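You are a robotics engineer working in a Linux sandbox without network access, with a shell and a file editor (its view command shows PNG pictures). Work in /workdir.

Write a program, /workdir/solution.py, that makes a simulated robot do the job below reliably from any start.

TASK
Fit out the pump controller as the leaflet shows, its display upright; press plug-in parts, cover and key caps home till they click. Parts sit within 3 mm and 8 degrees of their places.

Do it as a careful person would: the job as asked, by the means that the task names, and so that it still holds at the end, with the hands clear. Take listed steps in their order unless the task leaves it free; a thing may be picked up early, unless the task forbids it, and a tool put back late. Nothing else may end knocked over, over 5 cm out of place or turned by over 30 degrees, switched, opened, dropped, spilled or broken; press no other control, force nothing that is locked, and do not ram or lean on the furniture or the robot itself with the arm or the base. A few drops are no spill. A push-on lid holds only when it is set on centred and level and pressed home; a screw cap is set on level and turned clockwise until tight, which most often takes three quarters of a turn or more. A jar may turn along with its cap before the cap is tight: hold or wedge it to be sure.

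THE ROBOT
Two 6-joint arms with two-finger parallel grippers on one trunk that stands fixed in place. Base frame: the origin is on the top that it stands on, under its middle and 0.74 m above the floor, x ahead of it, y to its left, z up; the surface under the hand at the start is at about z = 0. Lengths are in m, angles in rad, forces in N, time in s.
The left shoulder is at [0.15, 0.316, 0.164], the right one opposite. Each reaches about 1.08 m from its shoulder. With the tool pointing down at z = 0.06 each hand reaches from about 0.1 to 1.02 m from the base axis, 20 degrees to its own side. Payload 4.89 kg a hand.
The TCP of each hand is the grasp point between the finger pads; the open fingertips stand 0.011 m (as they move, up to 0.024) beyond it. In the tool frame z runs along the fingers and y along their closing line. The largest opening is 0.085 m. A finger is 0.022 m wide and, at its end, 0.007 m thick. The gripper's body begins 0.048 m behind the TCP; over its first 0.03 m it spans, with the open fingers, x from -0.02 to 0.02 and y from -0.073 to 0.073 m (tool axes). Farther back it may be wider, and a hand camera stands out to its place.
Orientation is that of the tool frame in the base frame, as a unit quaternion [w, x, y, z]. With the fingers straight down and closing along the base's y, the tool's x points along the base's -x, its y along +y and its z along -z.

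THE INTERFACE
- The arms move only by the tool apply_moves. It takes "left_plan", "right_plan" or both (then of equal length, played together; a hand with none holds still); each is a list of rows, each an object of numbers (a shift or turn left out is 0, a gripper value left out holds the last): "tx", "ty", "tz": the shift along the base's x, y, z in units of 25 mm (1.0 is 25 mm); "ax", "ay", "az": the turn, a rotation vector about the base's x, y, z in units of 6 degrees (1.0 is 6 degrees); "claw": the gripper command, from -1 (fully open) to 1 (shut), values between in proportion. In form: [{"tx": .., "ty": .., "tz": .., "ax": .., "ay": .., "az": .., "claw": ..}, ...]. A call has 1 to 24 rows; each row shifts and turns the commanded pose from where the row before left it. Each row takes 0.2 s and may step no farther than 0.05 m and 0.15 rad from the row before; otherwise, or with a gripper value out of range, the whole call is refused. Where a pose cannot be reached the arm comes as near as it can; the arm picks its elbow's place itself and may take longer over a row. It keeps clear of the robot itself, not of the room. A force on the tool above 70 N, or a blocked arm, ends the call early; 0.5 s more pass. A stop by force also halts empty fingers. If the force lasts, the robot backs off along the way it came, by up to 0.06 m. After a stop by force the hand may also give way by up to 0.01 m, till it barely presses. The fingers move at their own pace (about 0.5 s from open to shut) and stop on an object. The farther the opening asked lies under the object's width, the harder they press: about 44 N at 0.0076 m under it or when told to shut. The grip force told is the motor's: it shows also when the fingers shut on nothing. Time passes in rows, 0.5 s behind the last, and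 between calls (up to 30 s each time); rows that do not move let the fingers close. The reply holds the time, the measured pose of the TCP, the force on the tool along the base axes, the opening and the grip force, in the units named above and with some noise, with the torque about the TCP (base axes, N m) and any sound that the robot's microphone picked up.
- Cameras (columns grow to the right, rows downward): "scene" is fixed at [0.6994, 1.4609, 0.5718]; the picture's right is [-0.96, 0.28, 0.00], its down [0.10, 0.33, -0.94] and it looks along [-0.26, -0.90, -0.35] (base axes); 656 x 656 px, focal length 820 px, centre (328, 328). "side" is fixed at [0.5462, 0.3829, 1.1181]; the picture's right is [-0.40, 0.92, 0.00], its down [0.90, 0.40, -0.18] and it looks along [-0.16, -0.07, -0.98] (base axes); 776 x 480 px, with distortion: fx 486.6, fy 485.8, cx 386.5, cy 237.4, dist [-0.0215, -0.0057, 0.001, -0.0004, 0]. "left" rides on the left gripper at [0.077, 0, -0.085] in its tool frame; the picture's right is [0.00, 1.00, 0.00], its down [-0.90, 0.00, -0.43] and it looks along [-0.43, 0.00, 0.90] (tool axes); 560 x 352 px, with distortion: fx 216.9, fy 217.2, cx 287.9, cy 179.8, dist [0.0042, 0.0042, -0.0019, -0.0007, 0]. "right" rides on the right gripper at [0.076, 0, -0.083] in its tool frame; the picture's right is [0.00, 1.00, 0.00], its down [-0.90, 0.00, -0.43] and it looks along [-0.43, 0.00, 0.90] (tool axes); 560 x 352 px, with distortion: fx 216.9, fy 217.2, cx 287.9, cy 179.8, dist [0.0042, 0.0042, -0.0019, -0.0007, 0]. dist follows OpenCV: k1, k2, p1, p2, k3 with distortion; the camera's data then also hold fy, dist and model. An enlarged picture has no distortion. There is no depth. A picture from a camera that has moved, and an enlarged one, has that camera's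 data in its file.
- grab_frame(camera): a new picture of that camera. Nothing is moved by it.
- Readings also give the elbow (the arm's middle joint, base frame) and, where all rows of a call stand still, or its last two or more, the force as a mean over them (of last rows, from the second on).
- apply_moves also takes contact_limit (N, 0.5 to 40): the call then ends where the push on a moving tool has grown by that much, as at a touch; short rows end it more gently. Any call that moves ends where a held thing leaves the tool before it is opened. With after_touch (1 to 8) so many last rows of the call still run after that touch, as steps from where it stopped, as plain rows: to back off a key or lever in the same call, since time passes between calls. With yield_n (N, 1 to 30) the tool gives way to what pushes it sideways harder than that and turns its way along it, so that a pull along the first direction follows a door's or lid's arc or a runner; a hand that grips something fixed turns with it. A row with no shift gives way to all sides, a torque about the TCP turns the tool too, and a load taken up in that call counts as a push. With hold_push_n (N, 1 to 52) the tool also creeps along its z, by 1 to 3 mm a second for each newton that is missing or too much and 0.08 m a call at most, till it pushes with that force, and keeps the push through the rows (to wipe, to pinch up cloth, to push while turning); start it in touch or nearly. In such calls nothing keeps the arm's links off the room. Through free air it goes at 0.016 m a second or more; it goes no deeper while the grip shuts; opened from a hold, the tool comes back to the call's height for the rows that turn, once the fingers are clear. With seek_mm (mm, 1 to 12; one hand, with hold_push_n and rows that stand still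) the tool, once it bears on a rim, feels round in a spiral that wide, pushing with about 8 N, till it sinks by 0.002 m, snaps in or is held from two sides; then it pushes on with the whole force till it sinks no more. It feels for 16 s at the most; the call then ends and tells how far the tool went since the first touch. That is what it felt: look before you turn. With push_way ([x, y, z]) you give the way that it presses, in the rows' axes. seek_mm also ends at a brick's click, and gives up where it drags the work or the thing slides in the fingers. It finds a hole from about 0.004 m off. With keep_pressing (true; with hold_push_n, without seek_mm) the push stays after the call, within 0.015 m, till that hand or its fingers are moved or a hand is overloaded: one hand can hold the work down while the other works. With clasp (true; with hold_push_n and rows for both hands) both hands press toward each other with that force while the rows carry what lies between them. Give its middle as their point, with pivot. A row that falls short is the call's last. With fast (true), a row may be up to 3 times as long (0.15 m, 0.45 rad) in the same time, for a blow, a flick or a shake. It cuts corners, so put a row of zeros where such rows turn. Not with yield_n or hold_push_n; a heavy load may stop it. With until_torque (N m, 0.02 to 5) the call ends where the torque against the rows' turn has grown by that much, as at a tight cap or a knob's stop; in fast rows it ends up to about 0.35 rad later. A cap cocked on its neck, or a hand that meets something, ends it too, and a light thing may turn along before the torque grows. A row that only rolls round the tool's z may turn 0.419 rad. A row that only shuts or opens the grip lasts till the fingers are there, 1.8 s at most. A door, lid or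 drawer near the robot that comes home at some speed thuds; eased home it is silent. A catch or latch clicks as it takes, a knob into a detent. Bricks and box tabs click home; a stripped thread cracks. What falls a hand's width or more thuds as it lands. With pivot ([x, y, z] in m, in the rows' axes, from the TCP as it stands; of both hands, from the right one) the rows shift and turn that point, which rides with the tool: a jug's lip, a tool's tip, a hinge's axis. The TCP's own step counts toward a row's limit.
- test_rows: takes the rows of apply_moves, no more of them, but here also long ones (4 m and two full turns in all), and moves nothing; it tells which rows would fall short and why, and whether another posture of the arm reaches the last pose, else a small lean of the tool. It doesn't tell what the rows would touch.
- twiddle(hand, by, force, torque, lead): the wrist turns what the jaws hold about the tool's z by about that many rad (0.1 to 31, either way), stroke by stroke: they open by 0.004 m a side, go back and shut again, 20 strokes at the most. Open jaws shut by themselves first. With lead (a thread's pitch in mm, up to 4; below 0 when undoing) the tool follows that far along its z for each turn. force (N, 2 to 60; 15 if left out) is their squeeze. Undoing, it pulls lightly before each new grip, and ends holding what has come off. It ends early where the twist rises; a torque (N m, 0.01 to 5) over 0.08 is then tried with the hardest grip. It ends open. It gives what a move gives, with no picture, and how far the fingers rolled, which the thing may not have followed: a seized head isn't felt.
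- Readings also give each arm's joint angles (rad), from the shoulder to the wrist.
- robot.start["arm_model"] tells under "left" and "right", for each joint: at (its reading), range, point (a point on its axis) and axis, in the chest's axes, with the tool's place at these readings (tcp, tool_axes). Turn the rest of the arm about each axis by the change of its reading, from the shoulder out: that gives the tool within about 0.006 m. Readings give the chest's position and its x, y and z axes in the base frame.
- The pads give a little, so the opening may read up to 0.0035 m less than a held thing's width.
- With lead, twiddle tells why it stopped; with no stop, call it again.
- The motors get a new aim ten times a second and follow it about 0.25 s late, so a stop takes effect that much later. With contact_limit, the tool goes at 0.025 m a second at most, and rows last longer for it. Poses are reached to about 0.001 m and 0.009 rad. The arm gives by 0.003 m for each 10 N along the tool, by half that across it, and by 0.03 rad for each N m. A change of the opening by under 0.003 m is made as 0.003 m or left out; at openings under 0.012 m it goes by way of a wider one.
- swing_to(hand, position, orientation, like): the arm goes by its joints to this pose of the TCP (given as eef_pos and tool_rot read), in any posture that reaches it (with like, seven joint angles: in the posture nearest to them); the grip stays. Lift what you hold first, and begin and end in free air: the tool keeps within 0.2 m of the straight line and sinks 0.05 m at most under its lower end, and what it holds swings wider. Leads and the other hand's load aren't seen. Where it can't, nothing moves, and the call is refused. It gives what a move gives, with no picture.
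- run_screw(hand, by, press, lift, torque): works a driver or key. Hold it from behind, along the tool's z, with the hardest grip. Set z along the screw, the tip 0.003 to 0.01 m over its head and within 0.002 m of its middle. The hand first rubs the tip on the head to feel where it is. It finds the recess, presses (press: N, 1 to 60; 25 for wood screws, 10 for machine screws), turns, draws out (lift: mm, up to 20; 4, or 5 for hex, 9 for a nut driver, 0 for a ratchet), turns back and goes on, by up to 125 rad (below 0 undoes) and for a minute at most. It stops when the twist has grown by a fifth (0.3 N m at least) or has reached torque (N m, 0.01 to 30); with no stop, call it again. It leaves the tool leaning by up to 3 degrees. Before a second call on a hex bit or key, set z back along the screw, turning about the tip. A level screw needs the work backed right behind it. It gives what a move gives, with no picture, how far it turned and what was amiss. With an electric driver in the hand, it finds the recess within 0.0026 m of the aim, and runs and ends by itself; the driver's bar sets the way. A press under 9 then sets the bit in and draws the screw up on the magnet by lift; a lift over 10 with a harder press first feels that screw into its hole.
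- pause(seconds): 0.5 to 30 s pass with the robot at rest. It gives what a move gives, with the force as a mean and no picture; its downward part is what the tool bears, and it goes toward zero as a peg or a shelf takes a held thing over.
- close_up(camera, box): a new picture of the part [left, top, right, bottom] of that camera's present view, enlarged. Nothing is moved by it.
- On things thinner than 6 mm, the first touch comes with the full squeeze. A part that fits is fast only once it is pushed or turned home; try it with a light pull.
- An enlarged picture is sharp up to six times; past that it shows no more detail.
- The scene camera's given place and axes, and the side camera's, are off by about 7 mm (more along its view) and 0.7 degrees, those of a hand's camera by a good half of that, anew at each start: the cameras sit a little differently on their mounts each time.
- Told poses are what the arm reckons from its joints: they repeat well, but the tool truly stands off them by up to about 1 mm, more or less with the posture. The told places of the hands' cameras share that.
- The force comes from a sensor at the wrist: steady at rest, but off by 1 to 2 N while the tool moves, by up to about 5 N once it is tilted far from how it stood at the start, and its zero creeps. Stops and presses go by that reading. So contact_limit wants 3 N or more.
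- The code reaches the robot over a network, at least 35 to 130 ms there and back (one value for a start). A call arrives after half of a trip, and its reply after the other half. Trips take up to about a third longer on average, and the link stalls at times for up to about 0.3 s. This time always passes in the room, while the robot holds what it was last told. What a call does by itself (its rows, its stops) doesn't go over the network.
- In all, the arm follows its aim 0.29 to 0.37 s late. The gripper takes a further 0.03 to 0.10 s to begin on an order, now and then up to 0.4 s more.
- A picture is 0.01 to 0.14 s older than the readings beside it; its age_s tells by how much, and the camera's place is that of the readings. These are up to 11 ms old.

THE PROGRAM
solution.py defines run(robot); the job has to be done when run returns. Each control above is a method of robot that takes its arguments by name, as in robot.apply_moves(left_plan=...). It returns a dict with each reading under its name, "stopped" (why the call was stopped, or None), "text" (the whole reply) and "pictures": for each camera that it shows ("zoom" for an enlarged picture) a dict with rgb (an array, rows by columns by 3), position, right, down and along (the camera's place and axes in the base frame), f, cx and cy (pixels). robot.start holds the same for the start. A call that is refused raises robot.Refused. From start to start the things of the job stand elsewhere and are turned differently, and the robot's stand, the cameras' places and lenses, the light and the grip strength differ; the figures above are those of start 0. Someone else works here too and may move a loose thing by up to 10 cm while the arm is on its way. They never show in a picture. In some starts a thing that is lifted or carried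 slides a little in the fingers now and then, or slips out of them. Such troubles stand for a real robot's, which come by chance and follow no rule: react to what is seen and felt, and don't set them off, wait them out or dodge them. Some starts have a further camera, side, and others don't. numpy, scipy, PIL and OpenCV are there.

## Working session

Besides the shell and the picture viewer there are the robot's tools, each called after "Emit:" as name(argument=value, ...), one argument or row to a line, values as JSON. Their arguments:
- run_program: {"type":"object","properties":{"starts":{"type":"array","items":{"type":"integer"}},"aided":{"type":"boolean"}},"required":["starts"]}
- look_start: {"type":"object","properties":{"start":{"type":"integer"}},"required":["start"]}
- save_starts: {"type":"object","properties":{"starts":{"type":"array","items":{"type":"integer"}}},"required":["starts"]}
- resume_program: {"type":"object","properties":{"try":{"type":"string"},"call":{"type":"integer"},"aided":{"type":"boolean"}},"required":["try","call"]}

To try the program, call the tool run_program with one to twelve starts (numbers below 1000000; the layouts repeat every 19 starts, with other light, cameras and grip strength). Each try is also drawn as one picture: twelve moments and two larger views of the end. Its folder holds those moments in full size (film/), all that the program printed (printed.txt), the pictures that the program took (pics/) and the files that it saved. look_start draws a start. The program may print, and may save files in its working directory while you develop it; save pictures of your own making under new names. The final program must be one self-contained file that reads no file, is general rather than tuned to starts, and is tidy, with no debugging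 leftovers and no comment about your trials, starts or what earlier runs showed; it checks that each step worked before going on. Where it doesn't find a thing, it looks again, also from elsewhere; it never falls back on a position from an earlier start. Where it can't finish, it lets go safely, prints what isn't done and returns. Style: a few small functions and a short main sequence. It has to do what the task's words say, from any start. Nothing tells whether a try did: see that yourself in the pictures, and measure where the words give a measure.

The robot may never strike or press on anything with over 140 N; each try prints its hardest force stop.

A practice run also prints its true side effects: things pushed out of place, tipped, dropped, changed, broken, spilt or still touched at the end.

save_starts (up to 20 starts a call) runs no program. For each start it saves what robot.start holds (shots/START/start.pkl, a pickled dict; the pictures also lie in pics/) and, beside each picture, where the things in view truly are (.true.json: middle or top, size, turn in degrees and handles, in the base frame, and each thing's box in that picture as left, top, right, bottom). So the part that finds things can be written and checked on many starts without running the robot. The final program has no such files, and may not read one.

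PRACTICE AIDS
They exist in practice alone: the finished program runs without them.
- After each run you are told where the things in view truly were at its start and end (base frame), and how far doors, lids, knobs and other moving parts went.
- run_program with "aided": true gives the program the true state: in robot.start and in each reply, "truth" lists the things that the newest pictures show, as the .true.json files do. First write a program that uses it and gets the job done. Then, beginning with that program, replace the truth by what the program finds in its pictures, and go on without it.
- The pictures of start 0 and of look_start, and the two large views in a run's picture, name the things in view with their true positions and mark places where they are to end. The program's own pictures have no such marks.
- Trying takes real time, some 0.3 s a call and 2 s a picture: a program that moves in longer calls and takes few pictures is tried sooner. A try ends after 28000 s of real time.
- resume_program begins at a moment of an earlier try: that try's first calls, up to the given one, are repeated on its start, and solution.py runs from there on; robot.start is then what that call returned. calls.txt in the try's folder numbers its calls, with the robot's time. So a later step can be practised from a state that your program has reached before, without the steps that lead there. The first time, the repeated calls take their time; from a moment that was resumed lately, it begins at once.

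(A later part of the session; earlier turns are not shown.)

Emit:
run_program(
  starts=[1,13,8,9,10,11,12,15,16,17,18],
)

```text
start 1: the program ran to its end; ended at 3450 s after 3027 calls; force stops 0; side effects: none; picture: runs/020_start1/film.png
truly, at the start (base frame, m): white capacitor middle [0.246, 0.19, 0.028], turned 132.0 degrees; green terminal plug middle [0.397, 0.367, 0.007], turned 19.0 degrees; orange terminal plug middle [0.556, 0.171, 0.007], turned 130.0 degrees; grey terminal plug middle [0.215, 0.254, 0.007], turned 110.0 degrees; black relay middle [0.592, 0.203, 0.007], turned -7.0 degrees; purple flow module middle [0.495, 0.503, 0.006], turned -34.0 degrees; blue relay middle [0.266, 0.352, 0.007], turned 81.0 degrees; red fuse middle [0.37, 0.452, 0.006], turned -41.0 degrees; yellow fuse middle [0.618, 0.281, 0.006], turned -98.0 degrees; display module middle [0.496, 0.129, 0.017], turned 138.0 degrees; controller cover middle [0.313, -0.109, 0.027], turned -127.0 degrees; red key cap middle [0.155, 0.26, 0.006], turned 146.0 degrees; yellow key cap middle [0.395, 0.072, 0.006], turned -167.0 degrees; white key cap middle [0.174, 0.0, 0.017], turned 94.0 degrees; black key cap middle [0.124, 0.292, 0.006], turned -145.0 degrees; black parts holder middle [0.566, 0.389, 0.007], turned -135.0 degrees
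truly, at the end (base frame, m): white capacitor middle [0.407, 0.23, 0.048], turned 137.0 degrees; green terminal plug middle [0.478, 0.255, 0.036], turned 45.0 degrees; orange terminal plug middle [0.455, 0.279, 0.036], turned 46.0 degrees; grey terminal plug middle [0.433, 0.3, 0.036], turned -134.0 degrees; black relay middle [0.454, 0.233, 0.038], turned 46.0 degrees; purple flow module middle [0.431, 0.255, 0.035], turned -134.0 degrees; blue relay middle [0.41, 0.277, 0.035], turned 45.0 degrees; red fuse middle [0.435, 0.203, 0.033], turned 45.0 degrees; yellow fuse middle [0.381, 0.259, 0.034], turned 46.0 degrees; display module middle [0.387, 0.176, 0.038], turned -134.0 degrees; controller cover middle [0.407, 0.23, 0.055], turned -134.0 degrees; red key cap middle [0.155, 0.26, 0.006], turned 146.0 degrees; yellow key cap middle [0.395, 0.072, 0.006], turned -167.0 degrees; white key cap middle [0.174, 0.0, 0.017], turned 94.0 degrees; black key cap middle [0.33, 0.201, 0.057], turned -175.0 degrees; controller housing middle [0.412, 0.235, 0.03], turned -135.0 degrees
grey plug: stopped in row 2 (left hand): the held thing left the tool; the commanded pose is now the measured one
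green plug: stopped in row 17 (left hand): the held thing left the tool; the commanded pose is now the measured one
white key cap: it is nowhere to be seen
white key cap: it is nowhere to be seen
white key cap: it is nowhere to be seen
white key cap: it is nowhere to be seen
white key cap: it is nowhere to be seen
white key cap: it is nowhere to be seen
white key cap: it is nowhere to be seen
white key cap: it is nowhere to be seen
white key cap: it is nowhere to be seen
white key cap: it is nowhere to be seen
Stopped: the white key cap could not be fitted. Not done: white key cap, yellow key cap, red key cap.
end 3450.3 3027 746

start 13: the program ran to its end; ended at 1829 s after 1252 calls; force stops 0; side effects: none; picture: runs/020_start13/film.png
truly, at the start (base frame, m): white capacitor middle [0.071, 0.089, 0.028], turned -172.0 degrees; green terminal plug middle [0.35, 0.438, 0.007], turned -168.0 degrees; orange terminal plug middle [0.654, 0.28, 0.007], turned 77.0 degrees; grey terminal plug middle [0.525, 0.142, 0.007], turned -20.0 degrees; black relay middle [0.289, 0.35, 0.007], turned -52.0 degrees; purple flow module middle [0.403, 0.016, 0.006], turned 136.0 degrees; blue relay middle [0.587, 0.522, 0.007], turned -65.0 degrees; red fuse middle [0.206, 0.336, 0.006], turned 89.0 degrees; yellow fuse middle [0.387, 0.399, 0.006], turned 118.0 degrees; display module middle [0.229, 0.245, 0.017], turned -57.0 degrees; controller cover middle [0.294, -0.087, 0.027], turned 148.0 degrees; red key cap middle [0.176, 0.274, 0.006], turned -43.0 degrees; yellow key cap middle [0.314, 0.296, 0.006], turned -134.0 degrees; white key cap middle [-0.023, 0.071, 0.006], turned 49.0 degrees; black key cap middle [0.122, -0.127, 0.006],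 turned -79.0 degrees; controller leaflet middle [0.659, 0.068, 0.133], turned -131.0 degrees
truly, at the end (base frame, m): white capacitor middle [0.371, 0.195, 0.048], turned 105.0 degrees; green terminal plug middle [0.442, 0.219, 0.036], turned -135.0 degrees; orange terminal plug middle [0.419, 0.242, 0.036], turned 45.0 degrees; grey terminal plug middle [0.397, 0.264, 0.036], turned 45.0 degrees; black relay middle [0.418, 0.197, 0.038], turned 45.0 degrees; blue relay middle [0.374, 0.241, 0.035], turned -135.0 degrees; red fuse middle [0.399, 0.167, 0.034], turned -135.0 degrees; yellow fuse middle [0.345, 0.223, 0.034], turned -135.0 degrees; display module middle [0.351, 0.14, 0.038], turned -135.0 degrees; controller cover middle [0.371, 0.194, 0.055], turned -135.0 degrees; red key cap middle [0.332, 0.204, 0.057], turned -99.0 degrees; yellow key cap middle [0.319, 0.191, 0.057], turned 120.0 degrees; white key cap middle [0.307, 0.178, 0.057], turned 25.0 degrees; black key cap middle [0.294, 0.166, 0.057], turned -28.0 degrees; controller housing middle [0.376, 0.2, 0.03], turned -135.0 degrees; grey parts holder middle [0.177, 0.057, 0.007], turned -135.0 degrees
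flow module: stopped in row 12 (left hand): the held thing left the tool; the commanded pose is now the measured one
white key cap: stopped in row 4 (left hand): the held thing left the tool; the commanded pose is now the measured one
end 1829.4 1252 168

start 8: the program ran to its end; ended at 1969 s after 1336 calls; force stops 0; side effects: none; picture: runs/020_start8/film.png
truly, at the start (base frame, m): white capacitor middle [0.218, -0.118, 0.028], turned -9.0 degrees; green terminal plug middle [0.537, 0.203, 0.007], turned 125.0 degrees; orange terminal plug middle [0.696, 0.446, 0.007], turned 160.0 degrees; grey terminal plug middle [0.404, 0.546, 0.007], turned 162.0 degrees; black relay middle [0.586, 0.253, 0.007], turned 40.0 degrees; purple flow module middle [0.547, 0.13, 0.006], turned -62.0 degrees; blue relay middle [0.59, 0.489, 0.007], turned -60.0 degrees; red fuse middle [0.648, 0.288, 0.006], turned 61.0 degrees; yellow fuse middle [0.258, 0.299, 0.006], turned -64.0 degrees; display module middle [0.486, 0.158, 0.017], turned -103.0 degrees; controller cover middle [0.363, -0.07, 0.027], turned 129.0 degrees; red key cap middle [0.087, 0.06, 0.006], turned -114.0 degrees; yellow key cap middle [0.451, 0.057, 0.006], turned -35.0 degrees; white key cap middle [0.329, 0.1, 0.006], turned -7.0 degrees; black key cap middle [0.128, -0.029, 0.006], turned 53.0 degrees; controller leaflet middle [0.685, 0.093, 0.133], turned -135.0 degrees
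truly, at the end (base frame, m): white capacitor middle [0.406, 0.23, 0.048], turned 39.0 degrees; green terminal plug middle [0.478, 0.254, 0.036], turned 45.0 degrees; orange terminal plug middle [0.454, 0.278, 0.036], turned 45.0 degrees; grey terminal plug middle [0.432, 0.3, 0.036], turned 45.0 degrees; black relay middle [0.452, 0.233, 0.038], turned 45.0 degrees; purple flow module middle [0.431, 0.254, 0.035], turned 45.0 degrees; blue relay middle [0.409, 0.277, 0.035], turned 45.0 degrees; red fuse middle [0.434, 0.202, 0.034], turned 45.0 degrees; display module middle [0.386, 0.176, 0.038], turned -135.0 degrees; controller cover middle [0.406, 0.23, 0.055], turned -135.0 degrees; red key cap middle [0.087, 0.06, 0.006], turned -114.0 degrees; yellow key cap middle [0.354, 0.226, 0.057], turned 116.0 degrees; white key cap middle [0.342, 0.214, 0.057], turned 21.0 degrees; black key cap middle [0.329, 0.201, 0.057], turned -12.0 degrees; grey parts holder middle [0.173, 0.119, 0.007], turned -121.0 degrees; controller housing middle [0.411, 0.235, 0.03], turned -135.0 degrees
grey plug: the fingers missed it
red key cap: the fingers met something
red key cap: the fingers met something
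red key cap: the fingers met something
red key cap: the fingers met something
red key cap: the fingers met something
red key cap: the fingers met something
red key cap: the fingers met something
red key cap: the fingers met something
red key cap: the fingers met something
red key cap: the fingers met something
Stopped: the red key cap could not be fitted. Not done: red key cap.
end 1969.1 1336 263

start 9: the program ran to its end; ended at 1851 s after 1293 calls; force stops 1, the hardest at 70 N; side effects: none; picture: runs/020_start9/film.png
truly, at the start (base frame, m): white capacitor middle [0.113, 0.253, 0.028], turned -175.0 degrees; green terminal plug middle [0.35, 0.397, 0.007], turned -112.0 degrees; orange terminal plug middle [0.555, 0.146, 0.007], turned 114.0 degrees; grey terminal plug middle [0.632, 0.494, 0.007], turned -12.0 degrees; black relay middle [0.42, 0.411, 0.007], turned -146.0 degrees; purple flow module middle [0.496, 0.564, 0.006], turned 44.0 degrees; blue relay middle [0.477, 0.461, 0.007], turned -80.0 degrees; red fuse middle [0.697, 0.478, 0.006], turned -74.0 degrees; yellow fuse middle [0.601, 0.175, 0.006], turned -110.0 degrees; display module middle [0.122, 0.169, 0.017], turned 175.0 degrees; controller cover middle [0.393, -0.126, 0.027], turned 131.0 degrees; red key cap middle [0.568, 0.251, 0.006], turned -38.0 degrees; yellow key cap middle [0.316, 0.303, 0.006], turned -19.0 degrees; white key cap middle [0.28, 0.192, 0.006], turned -173.0 degrees; black key cap middle [0.143, -0.103, 0.006], turned 41.0 degrees; controller housing middle [0.412, 0.235, 0.03], turned -135.0 degrees
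truly, at the end (base frame, m): white capacitor middle [0.406, 0.23, 0.048], turned -109.0 degrees; green terminal plug middle [0.478, 0.255, 0.036], turned 45.0 degrees; orange terminal plug middle [0.454, 0.278, 0.036], turned 45.0 degrees; grey terminal plug middle [0.432, 0.3, 0.036], turned -135.0 degrees; black relay middle [0.453, 0.233, 0.038], turned -135.0 degrees; purple flow module middle [0.431, 0.255, 0.035], turned -135.0 degrees; blue relay middle [0.409, 0.277, 0.035], turned 45.0 degrees; red fuse middle [0.434, 0.202, 0.034], turned 45.0 degrees; yellow fuse middle [0.38, 0.259, 0.033], turned 45.0 degrees; display module middle [0.387, 0.176, 0.038], turned -135.0 degrees; controller cover middle [0.406, 0.23, 0.055], turned -135.0 degrees; red key cap middle [0.367, 0.239, 0.057], turned 87.0 degrees; yellow key cap middle [0.355, 0.226, 0.057], turned -57.0 degrees; white key cap middle [0.342, 0.214, 0.057], turned -57.0 degrees; black key cap middle [0.329, 0.201, 0.057], turned 0.0 degrees; controller housing middle [0.411, 0.235, 0.03], turned -135.0 degrees
blue relay: it does not lie as expected
end 1851.4 1293 190

start 10: the program ran to its end; ended at 1777 s after 1252 calls; force stops 0; side effects: none; picture: runs/020_start10/film.png
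truly, at the start (base frame, m): white capacitor middle [0.277, 0.323, 0.028], turned 60.0 degrees; green terminal plug middle [0.641, 0.281, 0.007], turned 146.0 degrees; orange terminal plug middle [0.427, 0.409, 0.007], turned 109.0 degrees; grey terminal plug middle [0.476, 0.347, 0.007], turned -32.0 degrees; black relay middle [0.703, 0.339, 0.007], turned 75.0 degrees; purple flow module middle [0.483, 0.588, 0.006], turned -102.0 degrees; blue relay middle [0.736, 0.396, 0.007], turned -40.0 degrees; red fuse middle [0.5, 0.166, 0.006], turned 24.0 degrees; yellow fuse middle [0.69, 0.459, 0.006], turned 85.0 degrees; display module middle [0.33, 0.283, 0.017], turned 32.0 degrees; controller cover middle [0.31, -0.082, 0.027], turned -37.0 degrees; red key cap middle [0.324, 0.065, 0.006], turned -80.0 degrees; yellow key cap middle [0.388, 0.371, 0.006], turned -119.0 degrees; white key cap middle [0.121, 0.12, 0.006], turned -14.0 degrees; black key cap middle [0.42, 0.072, 0.006], turned -61.0 degrees; controller leaflet middle [0.729, 0.146, 0.133], turned -138.0 degrees
truly, at the end (base frame, m): white capacitor middle [0.406, 0.23, 0.048], turned 38.0 degrees; green terminal plug middle [0.478, 0.255, 0.036], turned 45.0 degrees; orange terminal plug middle [0.454, 0.278, 0.036], turned -135.0 degrees; grey terminal plug middle [0.432, 0.3, 0.036], turned -135.0 degrees; black relay middle [0.453, 0.233, 0.038], turned 45.0 degrees; purple flow module middle [0.431, 0.254, 0.035], turned -135.0 degrees; blue relay middle [0.409, 0.276, 0.035], turned 45.0 degrees; red fuse middle [0.435, 0.202, 0.034], turned -135.0 degrees; yellow fuse middle [0.38, 0.258, 0.033], turned 45.0 degrees; display module middle [0.387, 0.176, 0.038], turned -135.0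 degrees; controller cover middle [0.407, 0.229, 0.055], turned -135.0 degrees; red key cap middle [0.368, 0.238, 0.057], turned 76.0 degrees; yellow key cap middle [0.355, 0.225, 0.057], turned 67.0 degrees; white key cap middle [0.342, 0.212, 0.057], turned -162.0 degrees; black key cap middle [0.33, 0.2, 0.057], turned -118.0 degrees; controller housing middle [0.412, 0.235, 0.03], turned -134.0 degrees
orange plug: stopped in row 12 (left hand): the held thing left the tool; the commanded pose is now the measured one
green plug: stopped in row 7 (left hand): the held thing left the tool; the commanded pose is now the measured one
green plug: it does not lie as expected
white key cap: the fingers missed it
end 1776.5 1252 138

start 11: the program ran to its end; ended at 1517 s after 1062 calls; force stops 0; side effects: none; picture: runs/020_start11/film.png
truly, at the start (base frame, m): white capacitor middle [0.242, 0.237, 0.028], turned 112.0 degrees; green terminal plug middle [0.535, 0.553, 0.007], turned 38.0 degrees; orange terminal plug middle [0.377, 0.364, 0.007], turned -122.0 degrees; grey terminal plug middle [0.443, 0.075, 0.007], turned -40.0 degrees; black relay middle [0.714, 0.374, 0.007], turned -76.0 degrees; purple flow module middle [0.58, 0.235, 0.006], turned -107.0 degrees; blue relay middle [0.57, 0.179, 0.007], turned 66.0 degrees; red fuse middle [0.595, 0.546, 0.006], turned 59.0 degrees; yellow fuse middle [0.467, 0.434, 0.006], turned 78.0 degrees; display module middle [0.475, 0.116, 0.017], turned 113.0 degrees; controller cover middle [0.353, -0.08, 0.027], turned 128.0 degrees; red key cap middle [0.125, 0.169, 0.006], turned -101.0 degrees; yellow key cap middle [0.341, 0.072, 0.006], turned -27.0 degrees; white key cap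 middle [0.151, 0.264, 0.006], turned 24.0 degrees; black key cap middle [0.388, 0.041, 0.006], turned -132.0 degrees; controller leaflet middle [0.685, 0.093, 0.133], turned -135.0 degrees
truly, at the end (base frame, m): white capacitor middle [0.406, 0.23, 0.048], turned 105.0 degrees; green terminal plug middle [0.477, 0.255, 0.036], turned -135.0 degrees; orange terminal plug middle [0.454, 0.278, 0.036], turned 46.0 degrees; grey terminal plug middle [0.432, 0.3, 0.036], turned 45.0 degrees; black relay middle [0.453, 0.233, 0.038], turned 46.0 degrees; purple flow module middle [0.431, 0.255, 0.035], turned 45.0 degrees; blue relay middle [0.409, 0.276, 0.035], turned 45.0 degrees; red fuse middle [0.434, 0.202, 0.034], turned 45.0 degrees; yellow fuse middle [0.38, 0.259, 0.033], turned 45.0 degrees; display module middle [0.386, 0.176, 0.038], turned -136.0 degrees; controller cover middle [0.406, 0.23, 0.055], turned -135.0 degrees; red key cap middle [0.367, 0.239, 0.057], turned -8.0 degrees; yellow key cap middle [0.354, 0.226, 0.057], turned 10.0 degrees; white key cap middle [0.342, 0.213, 0.057], turned 108.0 degrees; black key cap middle [0.329, 0.201, 0.057], turned -124.0 degrees; controller housing middle [0.411, 0.235, 0.03], turned -135.0 degrees
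end 1517.1 1062 111

start 12: the program ran to its end; ended at 1428 s after 1064 calls; force stops 0; side effects: none; picture: runs/020_start12/film.png
truly, at the start (base frame, m): white capacitor middle [0.388, 0.065, 0.028], turned -145.0 degrees; green terminal plug middle [0.307, 0.376, 0.007], turned -117.0 degrees; orange terminal plug middle [0.486, 0.126, 0.007], turned 79.0 degrees; grey terminal plug middle [0.428, 0.013, 0.007], turned 8.0 degrees; black relay middle [0.235, 0.342, 0.007], turned -138.0 degrees; purple flow module middle [0.311, 0.477, 0.006], turned -38.0 degrees; blue relay middle [0.598, 0.205, 0.007], turned -22.0 degrees; red fuse middle [0.469, 0.552, 0.006], turned -143.0 degrees; yellow fuse middle [0.242, 0.245, 0.006], turned 2.0 degrees; display module middle [0.531, 0.18, 0.017], turned -134.0 degrees; controller cover middle [0.295, -0.06, 0.027], turned 39.0 degrees; red key cap middle [0.45, 0.078, 0.006], turned 67.0 degrees; yellow key cap middle [0.311, 0.304, 0.006], turned 11.0 degrees; white key cap middle [0.128, 0.024, 0.006], turned 142.0 degrees; black key cap middle [0.134, -0.036, 0.006], turned 90.0 degrees; controller leaflet middle [0.65, 0.036, 0.133], turned -134.0 degrees
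truly, at the end (base frame, m): white capacitor middle [0.406, 0.23, 0.048], turned -118.0 degrees; green terminal plug middle [0.478, 0.254, 0.036], turned 44.0 degrees; orange terminal plug middle [0.455, 0.277, 0.036], turned 44.0 degrees; grey terminal plug middle [0.433, 0.299, 0.036], turned 44.0 degrees; black relay middle [0.453, 0.232, 0.038], turned -135.0 degrees; purple flow module middle [0.431, 0.254, 0.035], turned 43.0 degrees; blue relay middle [0.41, 0.276, 0.035], turned 44.0 degrees; red fuse middle [0.433, 0.202, 0.034], turned 44.0 degrees; yellow fuse middle [0.38, 0.259, 0.034], turned 44.0 degrees; display module middle [0.386, 0.176, 0.038], turned -136.0 degrees; controller cover middle [0.406, 0.23, 0.055], turned -136.0 degrees; red key cap middle [0.367, 0.239, 0.057], turned -96.0 degrees; yellow key cap middle [0.354, 0.227, 0.057], turned 131.0 degrees; white key cap middle [0.342, 0.214, 0.057], turned 3.0 degrees; black key cap middle [0.329, 0.202, 0.057], turned -33.0 degrees; controller housing middle [0.412, 0.235, 0.03], turned -136.0 degrees
end 1428.4 1064 100

start 15: the program ran to its end; ended at 1715 s after 1230 calls; force stops 0; side effects: none; picture: runs/020_start15/film.png
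truly, at the start (base frame, m): white capacitor middle [0.23, 0.23, 0.028], turned 175.0 degrees; green terminal plug middle [0.407, 0.543, 0.007], turned -52.0 degrees; orange terminal plug middle [0.514, 0.315, 0.007], turned 22.0 degrees; grey terminal plug middle [0.618, 0.254, 0.007], turned 53.0 degrees; black relay middle [0.665, 0.508, 0.007], turned -96.0 degrees; purple flow module middle [0.293, 0.342, 0.006], turned 5.0 degrees; blue relay middle [0.722, 0.447, 0.007], turned -149.0 degrees; red fuse middle [0.659, 0.303, 0.006], turned 41.0 degrees; yellow fuse middle [0.232, 0.36, 0.006], turned -69.0 degrees; display module middle [0.516, 0.152, 0.017], turned 85.0 degrees; controller cover middle [0.338, -0.123, 0.027], turned -18.0 degrees; red key cap middle [0.152, 0.171, 0.006], turned -137.0 degrees; yellow key cap middle [0.412, 0.045, 0.006], turned -34.0 degrees; white key cap middle [0.251, 0.294, 0.006], turned -53.0 degrees; black key cap middle [0.182, -0.032, 0.006], turned 140.0 degrees; grey parts holder middle [0.212, 0.092, 0.007], turned -135.0 degrees
truly, at the end (base frame, m): white capacitor middle [0.406, 0.23, 0.048], turned 178.0 degrees; green terminal plug middle [0.478, 0.256, 0.036], turned 46.0 degrees; orange terminal plug middle [0.454, 0.279, 0.036], turned 47.0 degrees; grey terminal plug middle [0.431, 0.3, 0.036], turned -134.0 degrees; black relay middle [0.453, 0.234, 0.038], turned 46.0 degrees; purple flow module middle [0.431, 0.255, 0.035], turned 47.0 degrees; blue relay middle [0.408, 0.276, 0.035], turned 46.0 degrees; red fuse middle [0.435, 0.203, 0.034], turned 46.0 degrees; yellow fuse middle [0.38, 0.258, 0.034], turned 46.0 degrees; display module middle [0.388, 0.175, 0.038], turned -135.0 degrees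; controller cover middle [0.406, 0.23, 0.055], turned -134.0 degrees; red key cap middle [0.367, 0.238, 0.057], turned -2.0 degrees; yellow key cap middle [0.355, 0.225, 0.057], turned 107.0 degrees; white key cap middle [0.342, 0.212, 0.057], turned 59.0 degrees; black key cap middle [0.33, 0.199, 0.057], turned -177.0 degrees; controller housing middle [0.412, 0.235, 0.03], turned -134.0 degrees
green plug: the fingers missed it
end 1714.5 1230 142

start 16: the program ran to its end; ended at 1823 s after 1305 calls; force stops 0; side effects: none; picture: runs/020_start16/film.png
truly, at the start (base frame, m): white capacitor middle [0.359, 0.053, 0.028], turned 93.0 degrees; green terminal plug middle [0.583, 0.212, 0.007], turned 146.0 degrees; orange terminal plug middle [0.689, 0.322, 0.007], turned -76.0 degrees; grey terminal plug middle [0.468, 0.097, 0.007], turned 105.0 degrees; black relay middle [0.431, 0.434, 0.007], turned -48.0 degrees; purple flow module middle [0.614, 0.26, 0.006], turned -88.0 degrees; blue relay middle [0.46, 0.155, 0.007], turned 108.0 degrees; red fuse middle [0.354, 0.427, 0.006], turned -137.0 degrees; yellow fuse middle [0.312, 0.305, 0.006], turned 10.0 degrees; display module middle [0.182, 0.163, 0.018], turned -41.0 degrees; controller cover middle [0.265, -0.068, 0.027], turned -155.0 degrees; red key cap middle [0.243, 0.268, 0.006], turned -16.0 degrees; yellow key cap middle [0.514, 0.174, 0.006], turned -115.0 degrees; white key cap middle [0.088, 0.139, 0.006], turned -127.0 degrees; black key cap middle [0.223, 0.222, 0.006], turned -57.0 degrees; controller leaflet middle [0.642, 0.06, 0.133], turned -136.0 degrees
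truly, at the end (base frame, m): white capacitor middle [0.406, 0.229, 0.048], turned 113.0 degrees; green terminal plug middle [0.477, 0.255, 0.036], turned 46.0 degrees; orange terminal plug middle [0.454, 0.278, 0.036], turned 46.0 degrees; grey terminal plug middle [0.431, 0.3, 0.036], turned -135.0 degrees; black relay middle [0.453, 0.233, 0.038], turned 45.0 degrees; purple flow module middle [0.431, 0.255, 0.035], turned 46.0 degrees; blue relay middle [0.409, 0.276, 0.035], turned 46.0 degrees; red fuse middle [0.434, 0.203, 0.034], turned 46.0 degrees; yellow fuse middle [0.38, 0.258, 0.034], turned 46.0 degrees; display module middle [0.387, 0.176, 0.038], turned -135.0 degrees; controller cover middle [0.406, 0.23, 0.055], turned -134.0 degrees; red key cap middle [0.367, 0.238, 0.057], turned -83.0 degrees; yellow key cap middle [0.355, 0.225, 0.057], turned 30.0 degrees; white key cap middle [0.342, 0.213, 0.057], turned -30.0 degrees; black key cap middle [0.33, 0.2, 0.057], turned -60.0 degrees; controller housing middle [0.412, 0.235, 0.03], turned -134.0 degrees
grey plug: it does not lie as expected
yellow key cap: stopped in row 8 (left hand): the held thing left the tool; the commanded pose is now the measured one
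end 1822.8 1305 154

start 17: the program ran to its end; ended at 1704 s after 1250 calls; force stops 0; side effects: none; picture: runs/020_start17/film.png
truly, at the start (base frame, m): white capacitor middle [0.229, 0.284, 0.028], turned -139.0 degrees; green terminal plug middle [0.615, 0.532, 0.007], turned -86.0 degrees; orange terminal plug middle [0.612, 0.272, 0.007], turned -73.0 degrees; grey terminal plug middle [0.358, 0.466, 0.007], turned -173.0 degrees; black relay middle [0.397, 0.504, 0.007], turned -70.0 degrees; purple flow module middle [0.556, 0.198, 0.006], turned -6.0 degrees; blue relay middle [0.502, 0.114, 0.007], turned 107.0 degrees; red fuse middle [0.248, 0.235, 0.006], turned -30.0 degrees; yellow fuse middle [0.671, 0.302, 0.006], turned -33.0 degrees; display module middle [0.379, 0.38, 0.017], turned -172.0 degrees; controller cover middle [0.38, -0.055, 0.027], turned 51.0 degrees; red key cap middle [0.23, 0.376, 0.006], turned 27.0 degrees; yellow key cap middle [0.332, 0.297, 0.006], turned 38.0 degrees; white key cap middle [0.437, 0.112, 0.006], turned -86.0 degrees; black key cap middle [0.079, 0.269, 0.006], turned 19.0 degrees; controller leaflet middle [0.685, 0.093, 0.133], turned -135.0 degrees
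truly, at the end (base frame, m): white capacitor middle [0.407, 0.229, 0.048], turned 176.0 degrees; green terminal plug middle [0.478, 0.255, 0.036], turned 45.0 degrees; orange terminal plug middle [0.455, 0.278, 0.036], turned 46.0 degrees; grey terminal plug middle [0.433, 0.3, 0.036], turned -135.0 degrees; black relay middle [0.454, 0.233, 0.038], turned -135.0 degrees; purple flow module middle [0.432, 0.254, 0.035], turned 45.0 degrees; blue relay middle [0.409, 0.276, 0.035], turned 45.0 degrees; red fuse middle [0.435, 0.202, 0.034], turned 46.0 degrees; yellow fuse middle [0.381, 0.259, 0.034], turned 45.0 degrees; display module middle [0.388, 0.176, 0.038], turned -136.0 degrees; controller cover middle [0.407, 0.23, 0.055], turned -135.0 degrees; red key cap middle [0.368, 0.238, 0.057], turned -15.0 degrees; yellow key cap middle [0.355, 0.226, 0.057], turned 59.0 degrees; white key cap middle [0.343, 0.213, 0.057], turned -70.0 degrees; black key cap middle [0.33, 0.2, 0.057], turned -30.0 degrees; controller housing middle [0.412, 0.235, 0.03], turned -135.0 degrees
grey plug: stopped in row 24 (left hand): the held thing left the tool; the commanded pose is now the measured one
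black key cap: it does not lie as expected
black key cap: stopped in row 12 (left hand): the held thing left the tool; the commanded pose is now the measured one
red key cap: stopped in row 17 (left hand): the held thing left the tool; the commanded pose is now the measured one
end 1704.1 1250 135

start 18: the program ran to its end; ended at 1539 s after 1130 calls; force stops 0; side effects: none; picture: runs/020_start18/film.png
truly, at the start (base frame, m): white capacitor middle [0.383, 0.062, 0.028], turned 148.0 degrees; green terminal plug middle [0.556, 0.234, 0.007], turned -54.0 degrees; orange terminal plug middle [0.246, 0.305, 0.007], turned 61.0 degrees; grey terminal plug middle [0.544, 0.154, 0.007], turned -39.0 degrees; black relay middle [0.672, 0.499, 0.007], turned -173.0 degrees; purple flow module middle [0.738, 0.33, 0.006], turned -108.0 degrees; blue relay middle [0.618, 0.279, 0.007], turned -118.0 degrees; red fuse middle [0.417, 0.44, 0.006], turned -43.0 degrees; yellow fuse middle [0.705, 0.422, 0.006], turned 162.0 degrees; display module middle [0.43, 0.09, 0.017], turned 148.0 degrees; controller cover middle [0.339, -0.134, 0.027], turned -78.0 degrees; red key cap middle [0.085, 0.056, 0.006], turned 128.0 degrees; yellow key cap middle [0.173, 0.219, 0.006], turned 126.0 degrees; white key cap middle [0.131, 0.131, 0.006], turned 41.0 degrees; black key cap middle [0.283, 0.25, 0.006], turned 55.0 degrees; controller leaflet middle [0.679, 0.075, 0.133], turned -132.0 degrees
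truly, at the end (base frame, m): white capacitor middle [0.408, 0.23, 0.048], turned 164.0 degrees; green terminal plug middle [0.479, 0.255, 0.036], turned 45.0 degrees; orange terminal plug middle [0.455, 0.278, 0.036], turned -135.0 degrees; grey terminal plug middle [0.434, 0.3, 0.036], turned 45.0 degrees; black relay middle [0.454, 0.233, 0.038], turned 45.0 degrees; purple flow module middle [0.432, 0.255, 0.035], turned 45.0 degrees; blue relay middle [0.41, 0.277, 0.035], turned 45.0 degrees; red fuse middle [0.435, 0.202, 0.034], turned 45.0 degrees; yellow fuse middle [0.381, 0.259, 0.033], turned 45.0 degrees; display module middle [0.388, 0.176, 0.038], turned -136.0 degrees; controller cover middle [0.407, 0.23, 0.055], turned -135.0 degrees; red key cap middle [0.368, 0.239, 0.057], turned 19.0 degrees; yellow key cap middle [0.356, 0.226, 0.057], turned 41.0 degrees; white key cap middle [0.343, 0.213, 0.057], turned 2.0 degrees; black key cap middle [0.33, 0.201, 0.057], turned 29.0 degrees; controller housing middle [0.413, 0.235, 0.03], turned -135.0 degrees
orange plug: it does not lie as expected
black relay: stopped in row 2 (left hand): the held thing left the tool; the commanded pose is now the measured one
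black key cap: stopped in row 20 (left hand): the held thing left the tool; the commanded pose is now the measured one
end 1539.4 1130 121
```

```bash
cd /workdir; grep "holder" runs/020_start8/log.txt | grep OK | cut -c1-200; grep -A400 "DONE yellow key cap" runs/020_start8/log.txt | grep -v "identify.* no \|wide" | head -24 | cut -c1-260; echo; grep -B6 -A6 "70\b.*N\|above 70\|force on the tool [^c]" runs/020_start9/log.txt | cut -c1-260 | head -40; grep -h "stopped: [^N]" runs/020_start9/log.txt | cut -c1-150 | sed 's/^[^s]*//' | cut -c1-110 | sort | uniq -c
```

```text
[127|95] identify #16 OK [('black holder', 1.0)] (565.9,389.6,0.0) +z off=0.1 yaw=-134.9 0.3s
[127|96] identify #17 OK [('grey holder', 1.0)] (173.8,119.6,0.0) +z off=0.0 yaw=-121.2 0.3s
[1537|1137] DONE yellow key cap cpu 123
[1551|1145] locate red key cap left True ['#234', '#235'] [0.99, 0.96] (75.4,65.2,6.0) +x off=0.0 yaw=-24.8 moved [-23.6, 11.1, -0.0] [0.0, -0.0, 179.7]
[1551|1145] seating_plan red key cap left False 0.0s
[1551|1147] carrying_plan red key cap left True 6.8s
[1573|1155]   send {'contact_limit': 5} stopped: the force on the tool changed by as much as w heard: None F [0.0, -1.0, 2.2]  []
[1573|1155] MISHAP in take the fingers met something
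[1573|1155] take red key cap left #236 a=0.95 seen [-0.1, 0.5, 0.0] [-0.0, -0.0, 0.1] width 30.8/26/31 tool (88.8,63.3,39.3) -z off=14.9 yaw=-114.8 held None
[1594|1164] locate red key cap left True ['#237', '#238'] [0.99, 0.91] (75.2,65.5,6.0) +x off=0.0 yaw=-24.7 moved [-0.1, -0.2, -0.0] [0.0, 0.0, -0.0]
[1594|1164] seating_plan red key cap left False 0.0s
[1594|1166] carrying_plan red key cap left True 8.1s
[1615|1173]   send {'contact_limit': 5} stopped: the force on the tool changed by as much as w heard: None F [0.8, -2.4, 0.9]  []
[1615|1173] MISHAP in take the fingers met something
[1615|1173] take red key cap left #239 a=0.98 seen [-0.2, 0.1, 0.0] [-0.0, -0.0, 0.3] width 30.8/26/31 tool (88.9,62.8,39.2) -z off=14.6 yaw=65.3 held None
[1620|1178] identify #241 OK [('red key cap', 0.93)] (99.0,54.2,6.0) +x off=0.0 yaw=155.4 0.4s
[1637|1186] locate red key cap left True ['#242', '#243'] [0.99, 0.96] (75.0,65.4,6.0) +x off=0.0 yaw=-24.5 moved [-24.0, 11.2, -0.0] [-0.0, 0.0, -180.0]
[1637|1186] seating_plan red key cap left False 0.0s
[1637|1188] carrying_plan red key cap left True 6.9s
[1659|1196]   send {'contact_limit': 5} stopped: the force on the tool changed by as much as w heard: None F [0.6, -2.0, 1.2]  []
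[1659|1196] MISHAP in take the fingers met something
[1659|1196] take red key cap left #244 a=0.98 seen [0.1, 0.3, 0.0] [-0.0, -0.0, -0.1] width 30.8/26/31 tool (88.3,64.1,39.2) -z off=14.7 yaw=-114.1 held None
[1679|1205] locate red key cap left True ['#245', '#246'] [0.99, 0.94] (74.9,65.5,6.0) +x off=0.0 yaw=-24.7 moved [-0.2, -0.2, -0.0] [0.0, 0.0, -0.1]
[1679|1205] seating_plan red key cap left False 0.0s
[1679|1207] carrying_plan red key cap left True 8.7s
[1701|1214]   send {'contact_limit': 5} stopped: the force on the tool changed by as much as w heard: None F [0.4, -1.6, 1.3]  []

[528|402] proud #150 -0.23827753250859374 a=0.74 
[528|402] DONE orange plug cpu 105
[536|409] locate green plug left True ['#151', '#152'] [0.93, 0.92] (345.1,382.2,7.0) +x off=0.0 yaw=67.4 moved [-0.4, -0.6, 0.0] [0.0, 0.0, -0.2]
[536|409] seating_plan green plug left False 0.0s
[554|421] take green plug left #153 a=1.00 seen [0.2, 0.7, -0.1] [0.0, -0.0, 0.2] width 24.0/24/36 tool (354.9,406.1,51.4) -z off=34.9 yaw=67.3 held [-0.7, 0.1, -0.7] [-0.0, -0.1, -0.2]
[565|426] hold True #154 a=0.98 slid [-0.5, -0.1, -0.2] [0.0, 0.0, -0.1] w=24.0
[570|429]   send {'contact_limit': 3} stopped:  the force on the tool changed by as much as  heard: None F [2.5, -0.1, 2.3] part in housing (-12.1,130.3,-0.4) +z off=0.2 yaw=165.5 []
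[573|431] put green plug (506.3,144.2,-0.4) +z off=0.2 yaw=30.1
[581|438] locate green plug left True ['#155', '#156'] [0.99, 0.99] (505.6,143.9,0.0) +z off=0.0 yaw=30.7 moved [-0.6, -0.3, 0.4] [-0.2, -0.0, 0.5]
[594|449] take green plug left #157 a=1.00 seen [0.3, 0.4, -0.0] [-0.0, -0.0, -0.2] width 13.9/14/26 tool (504.9,144.8,65.3) -z off=0.2 yaw=120.5 held [-0.3, -0.0, 0.2] [0.0, -0.2, 0.0]
[598|453] hold True #158 a=1.00 slid [-0.1, -0.1, -0.0] [0.0, -0.0, -0.0] w=13.9
[598|454] housing #159 [-0.0, 0.3, 0.0] [0.0, 0.0, -0.0]
[602|457]   send {'contact_limit': 5} stopped: the force on the tool changed by as much as w heard: None F [0.7, 0.1, 0.8] part in housing (-68.2,33.0,28.2) +z off=0.2 yaw=179.7 []
--
[609|461] housing #160 [0.0, -0.1, 0.0] [0.0, 0.0, -0.0]
[609|462] proud #161 -0.32256300318274356 a=1.00 
[609|462] DONE green plug cpu 109
[617|469] locate blue relay left True ['#162', '#163'] [0.98, 0.92] (479.0,446.4,6.5) +x off=0.0 yaw=99.3 moved [-0.4, 0.0, -0.0] [0.0, 0.0, -0.8]
[617|469] seating_plan blue relay left False 0.0s
[628|476] MISHAP in take it does not lie as expected
[628|476] take blue relay left #164 a=0.20 seen [1.4, -0.9, 0.0] [0.0, 0.0, 2.1] width 32.9/21/33 tool (470.3,496.0,64.5) -z off=35.1 yaw=99.4 held None
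[638|484] locate blue relay left False ['#165', '#166'] [0.01, 0.01] (480.4,445.5,6.5) +x off=0.0 yaw=101.4 moved [0.0, 0.0, 0.0] [0.0, 0.0, 0.0]
[644|487] wide #167 left (477.1,458.1,299.8) -z off=0.2 yaw=155.4
[644|488] identify #168 OK [('blue relay', 0.99)] (422.7,469.6,5.0) +x off=0.4 yaw=98.0 1.3s
[653|495] locate blue relay left True ['#169', '#170'] [0.97, 0.91] (422.1,469.2,6.5) +x off=0.0 yaw=97.5 moved [-0.6, -0.4, 1.5] [-0.2, -0.3, -0.5]
[653|495] seating_plan blue relay left False 0.0s
[670|506] take blue relay left #171 a=0.92 seen [0.3, 0.2, -0.1] [0.0, 0.0, 0.8] width 20.8/21/33 tool (417.3,491.6,51.4) -z off=34.7 yaw=98.5 held [-0.0, -0.0, -1.5] [0.0, -0.3, 0.2]
--
[1310|943] DONE cover cpu 156
[1328|951] locate black key cap left True ['#257', '#258'] [0.91, 0.91] (152.2,-94.7,6.0) +x off=0.0 yaw=-139.3 moved [1.6, 2.3, -0.0] [0.0, -0.0, 0.6]
[1328|951] seating_plan black key cap left False 0.0s
[1328|953] carrying_plan black key cap left True 3.6s
[1351|963] take black key cap left #259 a=0.84 seen [0.2, -0.6, 0.0] [0.0, -0.0, -0.3] width 25.6/26/38 tool (148.4,-107.5,53.5) -z off=9.7 yaw=130.3 held [1.5, -0.0, 0.8] [-0.1, 0.2, -0.1]
[1357|967] hold True #260 a=0.89 slid [0.6, -0.2, 0.2] [-0.0, 0.0, -0.0] w=25.6
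[1363|970]   send {'contact_limit': 3} stopped:  the force on the tool changed by as much as  heard: None F [0.1, 2.3, 1.2] part in housing (158.0,80.5,5.9) +x off=0.2 yaw=15.3 []
[1366|972] put black key cap (350.7,60.2,5.9) +x off=0.2 yaw=-119.9
[1377|980] locate black key cap left True ['#261', '#262'] [0.9, 0.72] (348.6,61.0,6.0) +x off=0.0 yaw=-119.6 moved [-2.2, 0.7, 0.1] [0.2, 0.0, 0.3]
[1377|980] seating_plan black key cap left False 0.0s
[1391|991] take black key cap left #263 a=0.87 seen [-0.0, 0.4, 0.1] [0.0, -0.0, -0.7] width 12.4/12/24 tool (334.4,39.9,53.6) -z off=35.0 yaw=-120.3 held [-0.5, -0.1, 0.4] [0.5, -0.0, 0.0]
[1399|995] hold True #264 a=0.82 slid [-0.1, -0.1, -0.1] [0.1, 0.0, 0.1] w=12.0
      1 send {'claw': {'claw': 1.0}} stopped: the force on the tool passed its limit at 70  heard: None F [-0.7, 1.8, 
      1 send {'contact_limit': 3} stopped:  the force on the tool changed by as much as  heard: None F [-0.2, 1.3, 1.2
      1 send {'contact_limit': 3} stopped:  the force on the tool changed by as much as  heard: None F [-0.2, 1.7, 2.1
      1 send {'contact_limit': 3} stopped:  the force on the tool changed by as much as  heard: None F [-0.8, 2.3, 1.4
      1 send {'contact_limit': 3} stopped:  the force on the tool changed by as much as  heard: None F [-0.8, 3.2, 3.4
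      1 send {'contact_limit': 3} stopped:  the force on the tool changed by as much as  heard: None F [-1.3, 3.6, 1.6
      1 send {'contact_limit': 3} stopped:  the force on the tool changed by as much as  heard: None F [-1.6, 2.8, 2.1
      1 send {'contact_limit': 3} stopped:  the force on the tool changed by as much as  heard: None F [-2.0, 2.9, 2.6
      1 send {'contact_limit': 3} stopped:  the force on the tool changed by as much as  heard: None F [-2.2, 4.0, 1.8
      1 send {'contact_limit': 3} stopped:  the force on the tool changed by as much as  heard: None F [-2.2, 4.5, 3.7
      1 send {'contact_limit': 3} stopped:  the force on the tool changed by as much as  heard: None F [0.0, 1.2, 1.5]
      1 send {'contact_limit': 3} stopped:  the force on the tool changed by as much as  heard: None F [0.1, 2.3, 1.2]
      1 send {'contact_limit': 3} stopped:  the force on the tool changed by as much as  heard: None F [1.2, 0.1, 1.0]
      1 send {'contact_limit': 3} stopped:  the force on the tool changed by as much as  heard: None F [2.2, 0.1, 1.2]
      1 send {'contact_limit': 3} stopped:  the force on the tool changed by as much as  heard: None F [2.4, 0.5, 1.7]
      1 send {'contact_limit': 3} stopped:  the force on the tool changed by as much as  heard: None F [2.5, -0.1, 2.3
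      1 send {'contact_limit': 3} stopped:  the force on the tool changed by as much as  heard: None F [2.6, 1.0, 2.2]
      1 send {'contact_limit': 3} stopped:  the force on the tool changed by as much as  heard: None F [2.9, 0.0, 1.9]
      1 send {'contact_limit': 3} stopped:  the force on the tool changed by as much as  heard: None F [3.0, -0.4, 1.0
      1 send {'contact_limit': 3} stopped:  the force on the tool changed by as much as  heard: None F [3.3, 0.1, 1.4]
      1 send {'contact_limit': 5} stopped:  the force on the tool changed by as much as  heard: None F [-0.2, 1.0, 2.1
      1 send {'contact_limit': 5} stopped:  the force on the tool changed by as much as  heard: None F [-0.2, 1.9, 0.3
      1 send {'contact_limit': 5} stopped:  the force on the tool changed by as much as  heard: None F [-0.7, 1.2, 2.0
      1 send {'contact_limit': 5} stopped:  the force on the tool changed by as much as  heard: None F [-0.8, 1.3, 1.7
      1 send {'contact_limit': 5} stopped: the force on the tool changed by as much as w heard: None F [-0.4, 2.3, 1.4
      1 send {'contact_limit': 5} stopped: the force on the tool changed by as much as w heard: None F [-0.5, 0.9, 1.2
      1 send {'contact_limit': 5} stopped: the force on the tool changed by as much as w heard: None F [-1.0, 1.9, 0.2
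      1 send {'contact_limit': 5} stopped: the force on the tool changed by as much as w heard: None F [-1.5, 2.5, 0.8
      1 send {'contact_limit': 5} stopped: the force on the tool changed by as much as w heard: None F [-2.4, -1.6, 0.
      1 send {'contact_limit': 5} stopped: the force on the tool changed by as much as w heard: None F [0.4, 1.3, 1.0]
      1 send {'contact_limit': 5} stopped: the force on the tool changed by as much as w heard: None F [0.7, 0.1, 0.8]
      1 send {'contact_limit': 5} stopped: the force on the tool changed by as much as w heard: None F [0.7, 1.5, 0.1]
      1 send {'contact_limit': 5} stopped: the force on the tool changed by as much as w heard: None F [0.8, 1.0, 1.3]
      1 send {'contact_limit': 5} stopped: the force on the tool changed by as much as w heard: None F [1.0, 0.7, 1.0]
      1 send {'hold_push_n': 10, 'seek_mm': 3} stopped:  it sank and bears again, or is held from two heard: None F [-
      8 send {'hold_push_n': 33, 'seek_mm': 3} stopped:  it sank and bears again, or is held from two heard: snap F [-
      5 send {'hold_push_n': 33, 'seek_mm': 3} stopped:  it sank and bears again, or is held from two heard: snap F [0
      1 send {'hold_push_n': 33, 'seek_mm': 3} stopped:  it sank and bears again, or is held from two heard: snap F [1
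```

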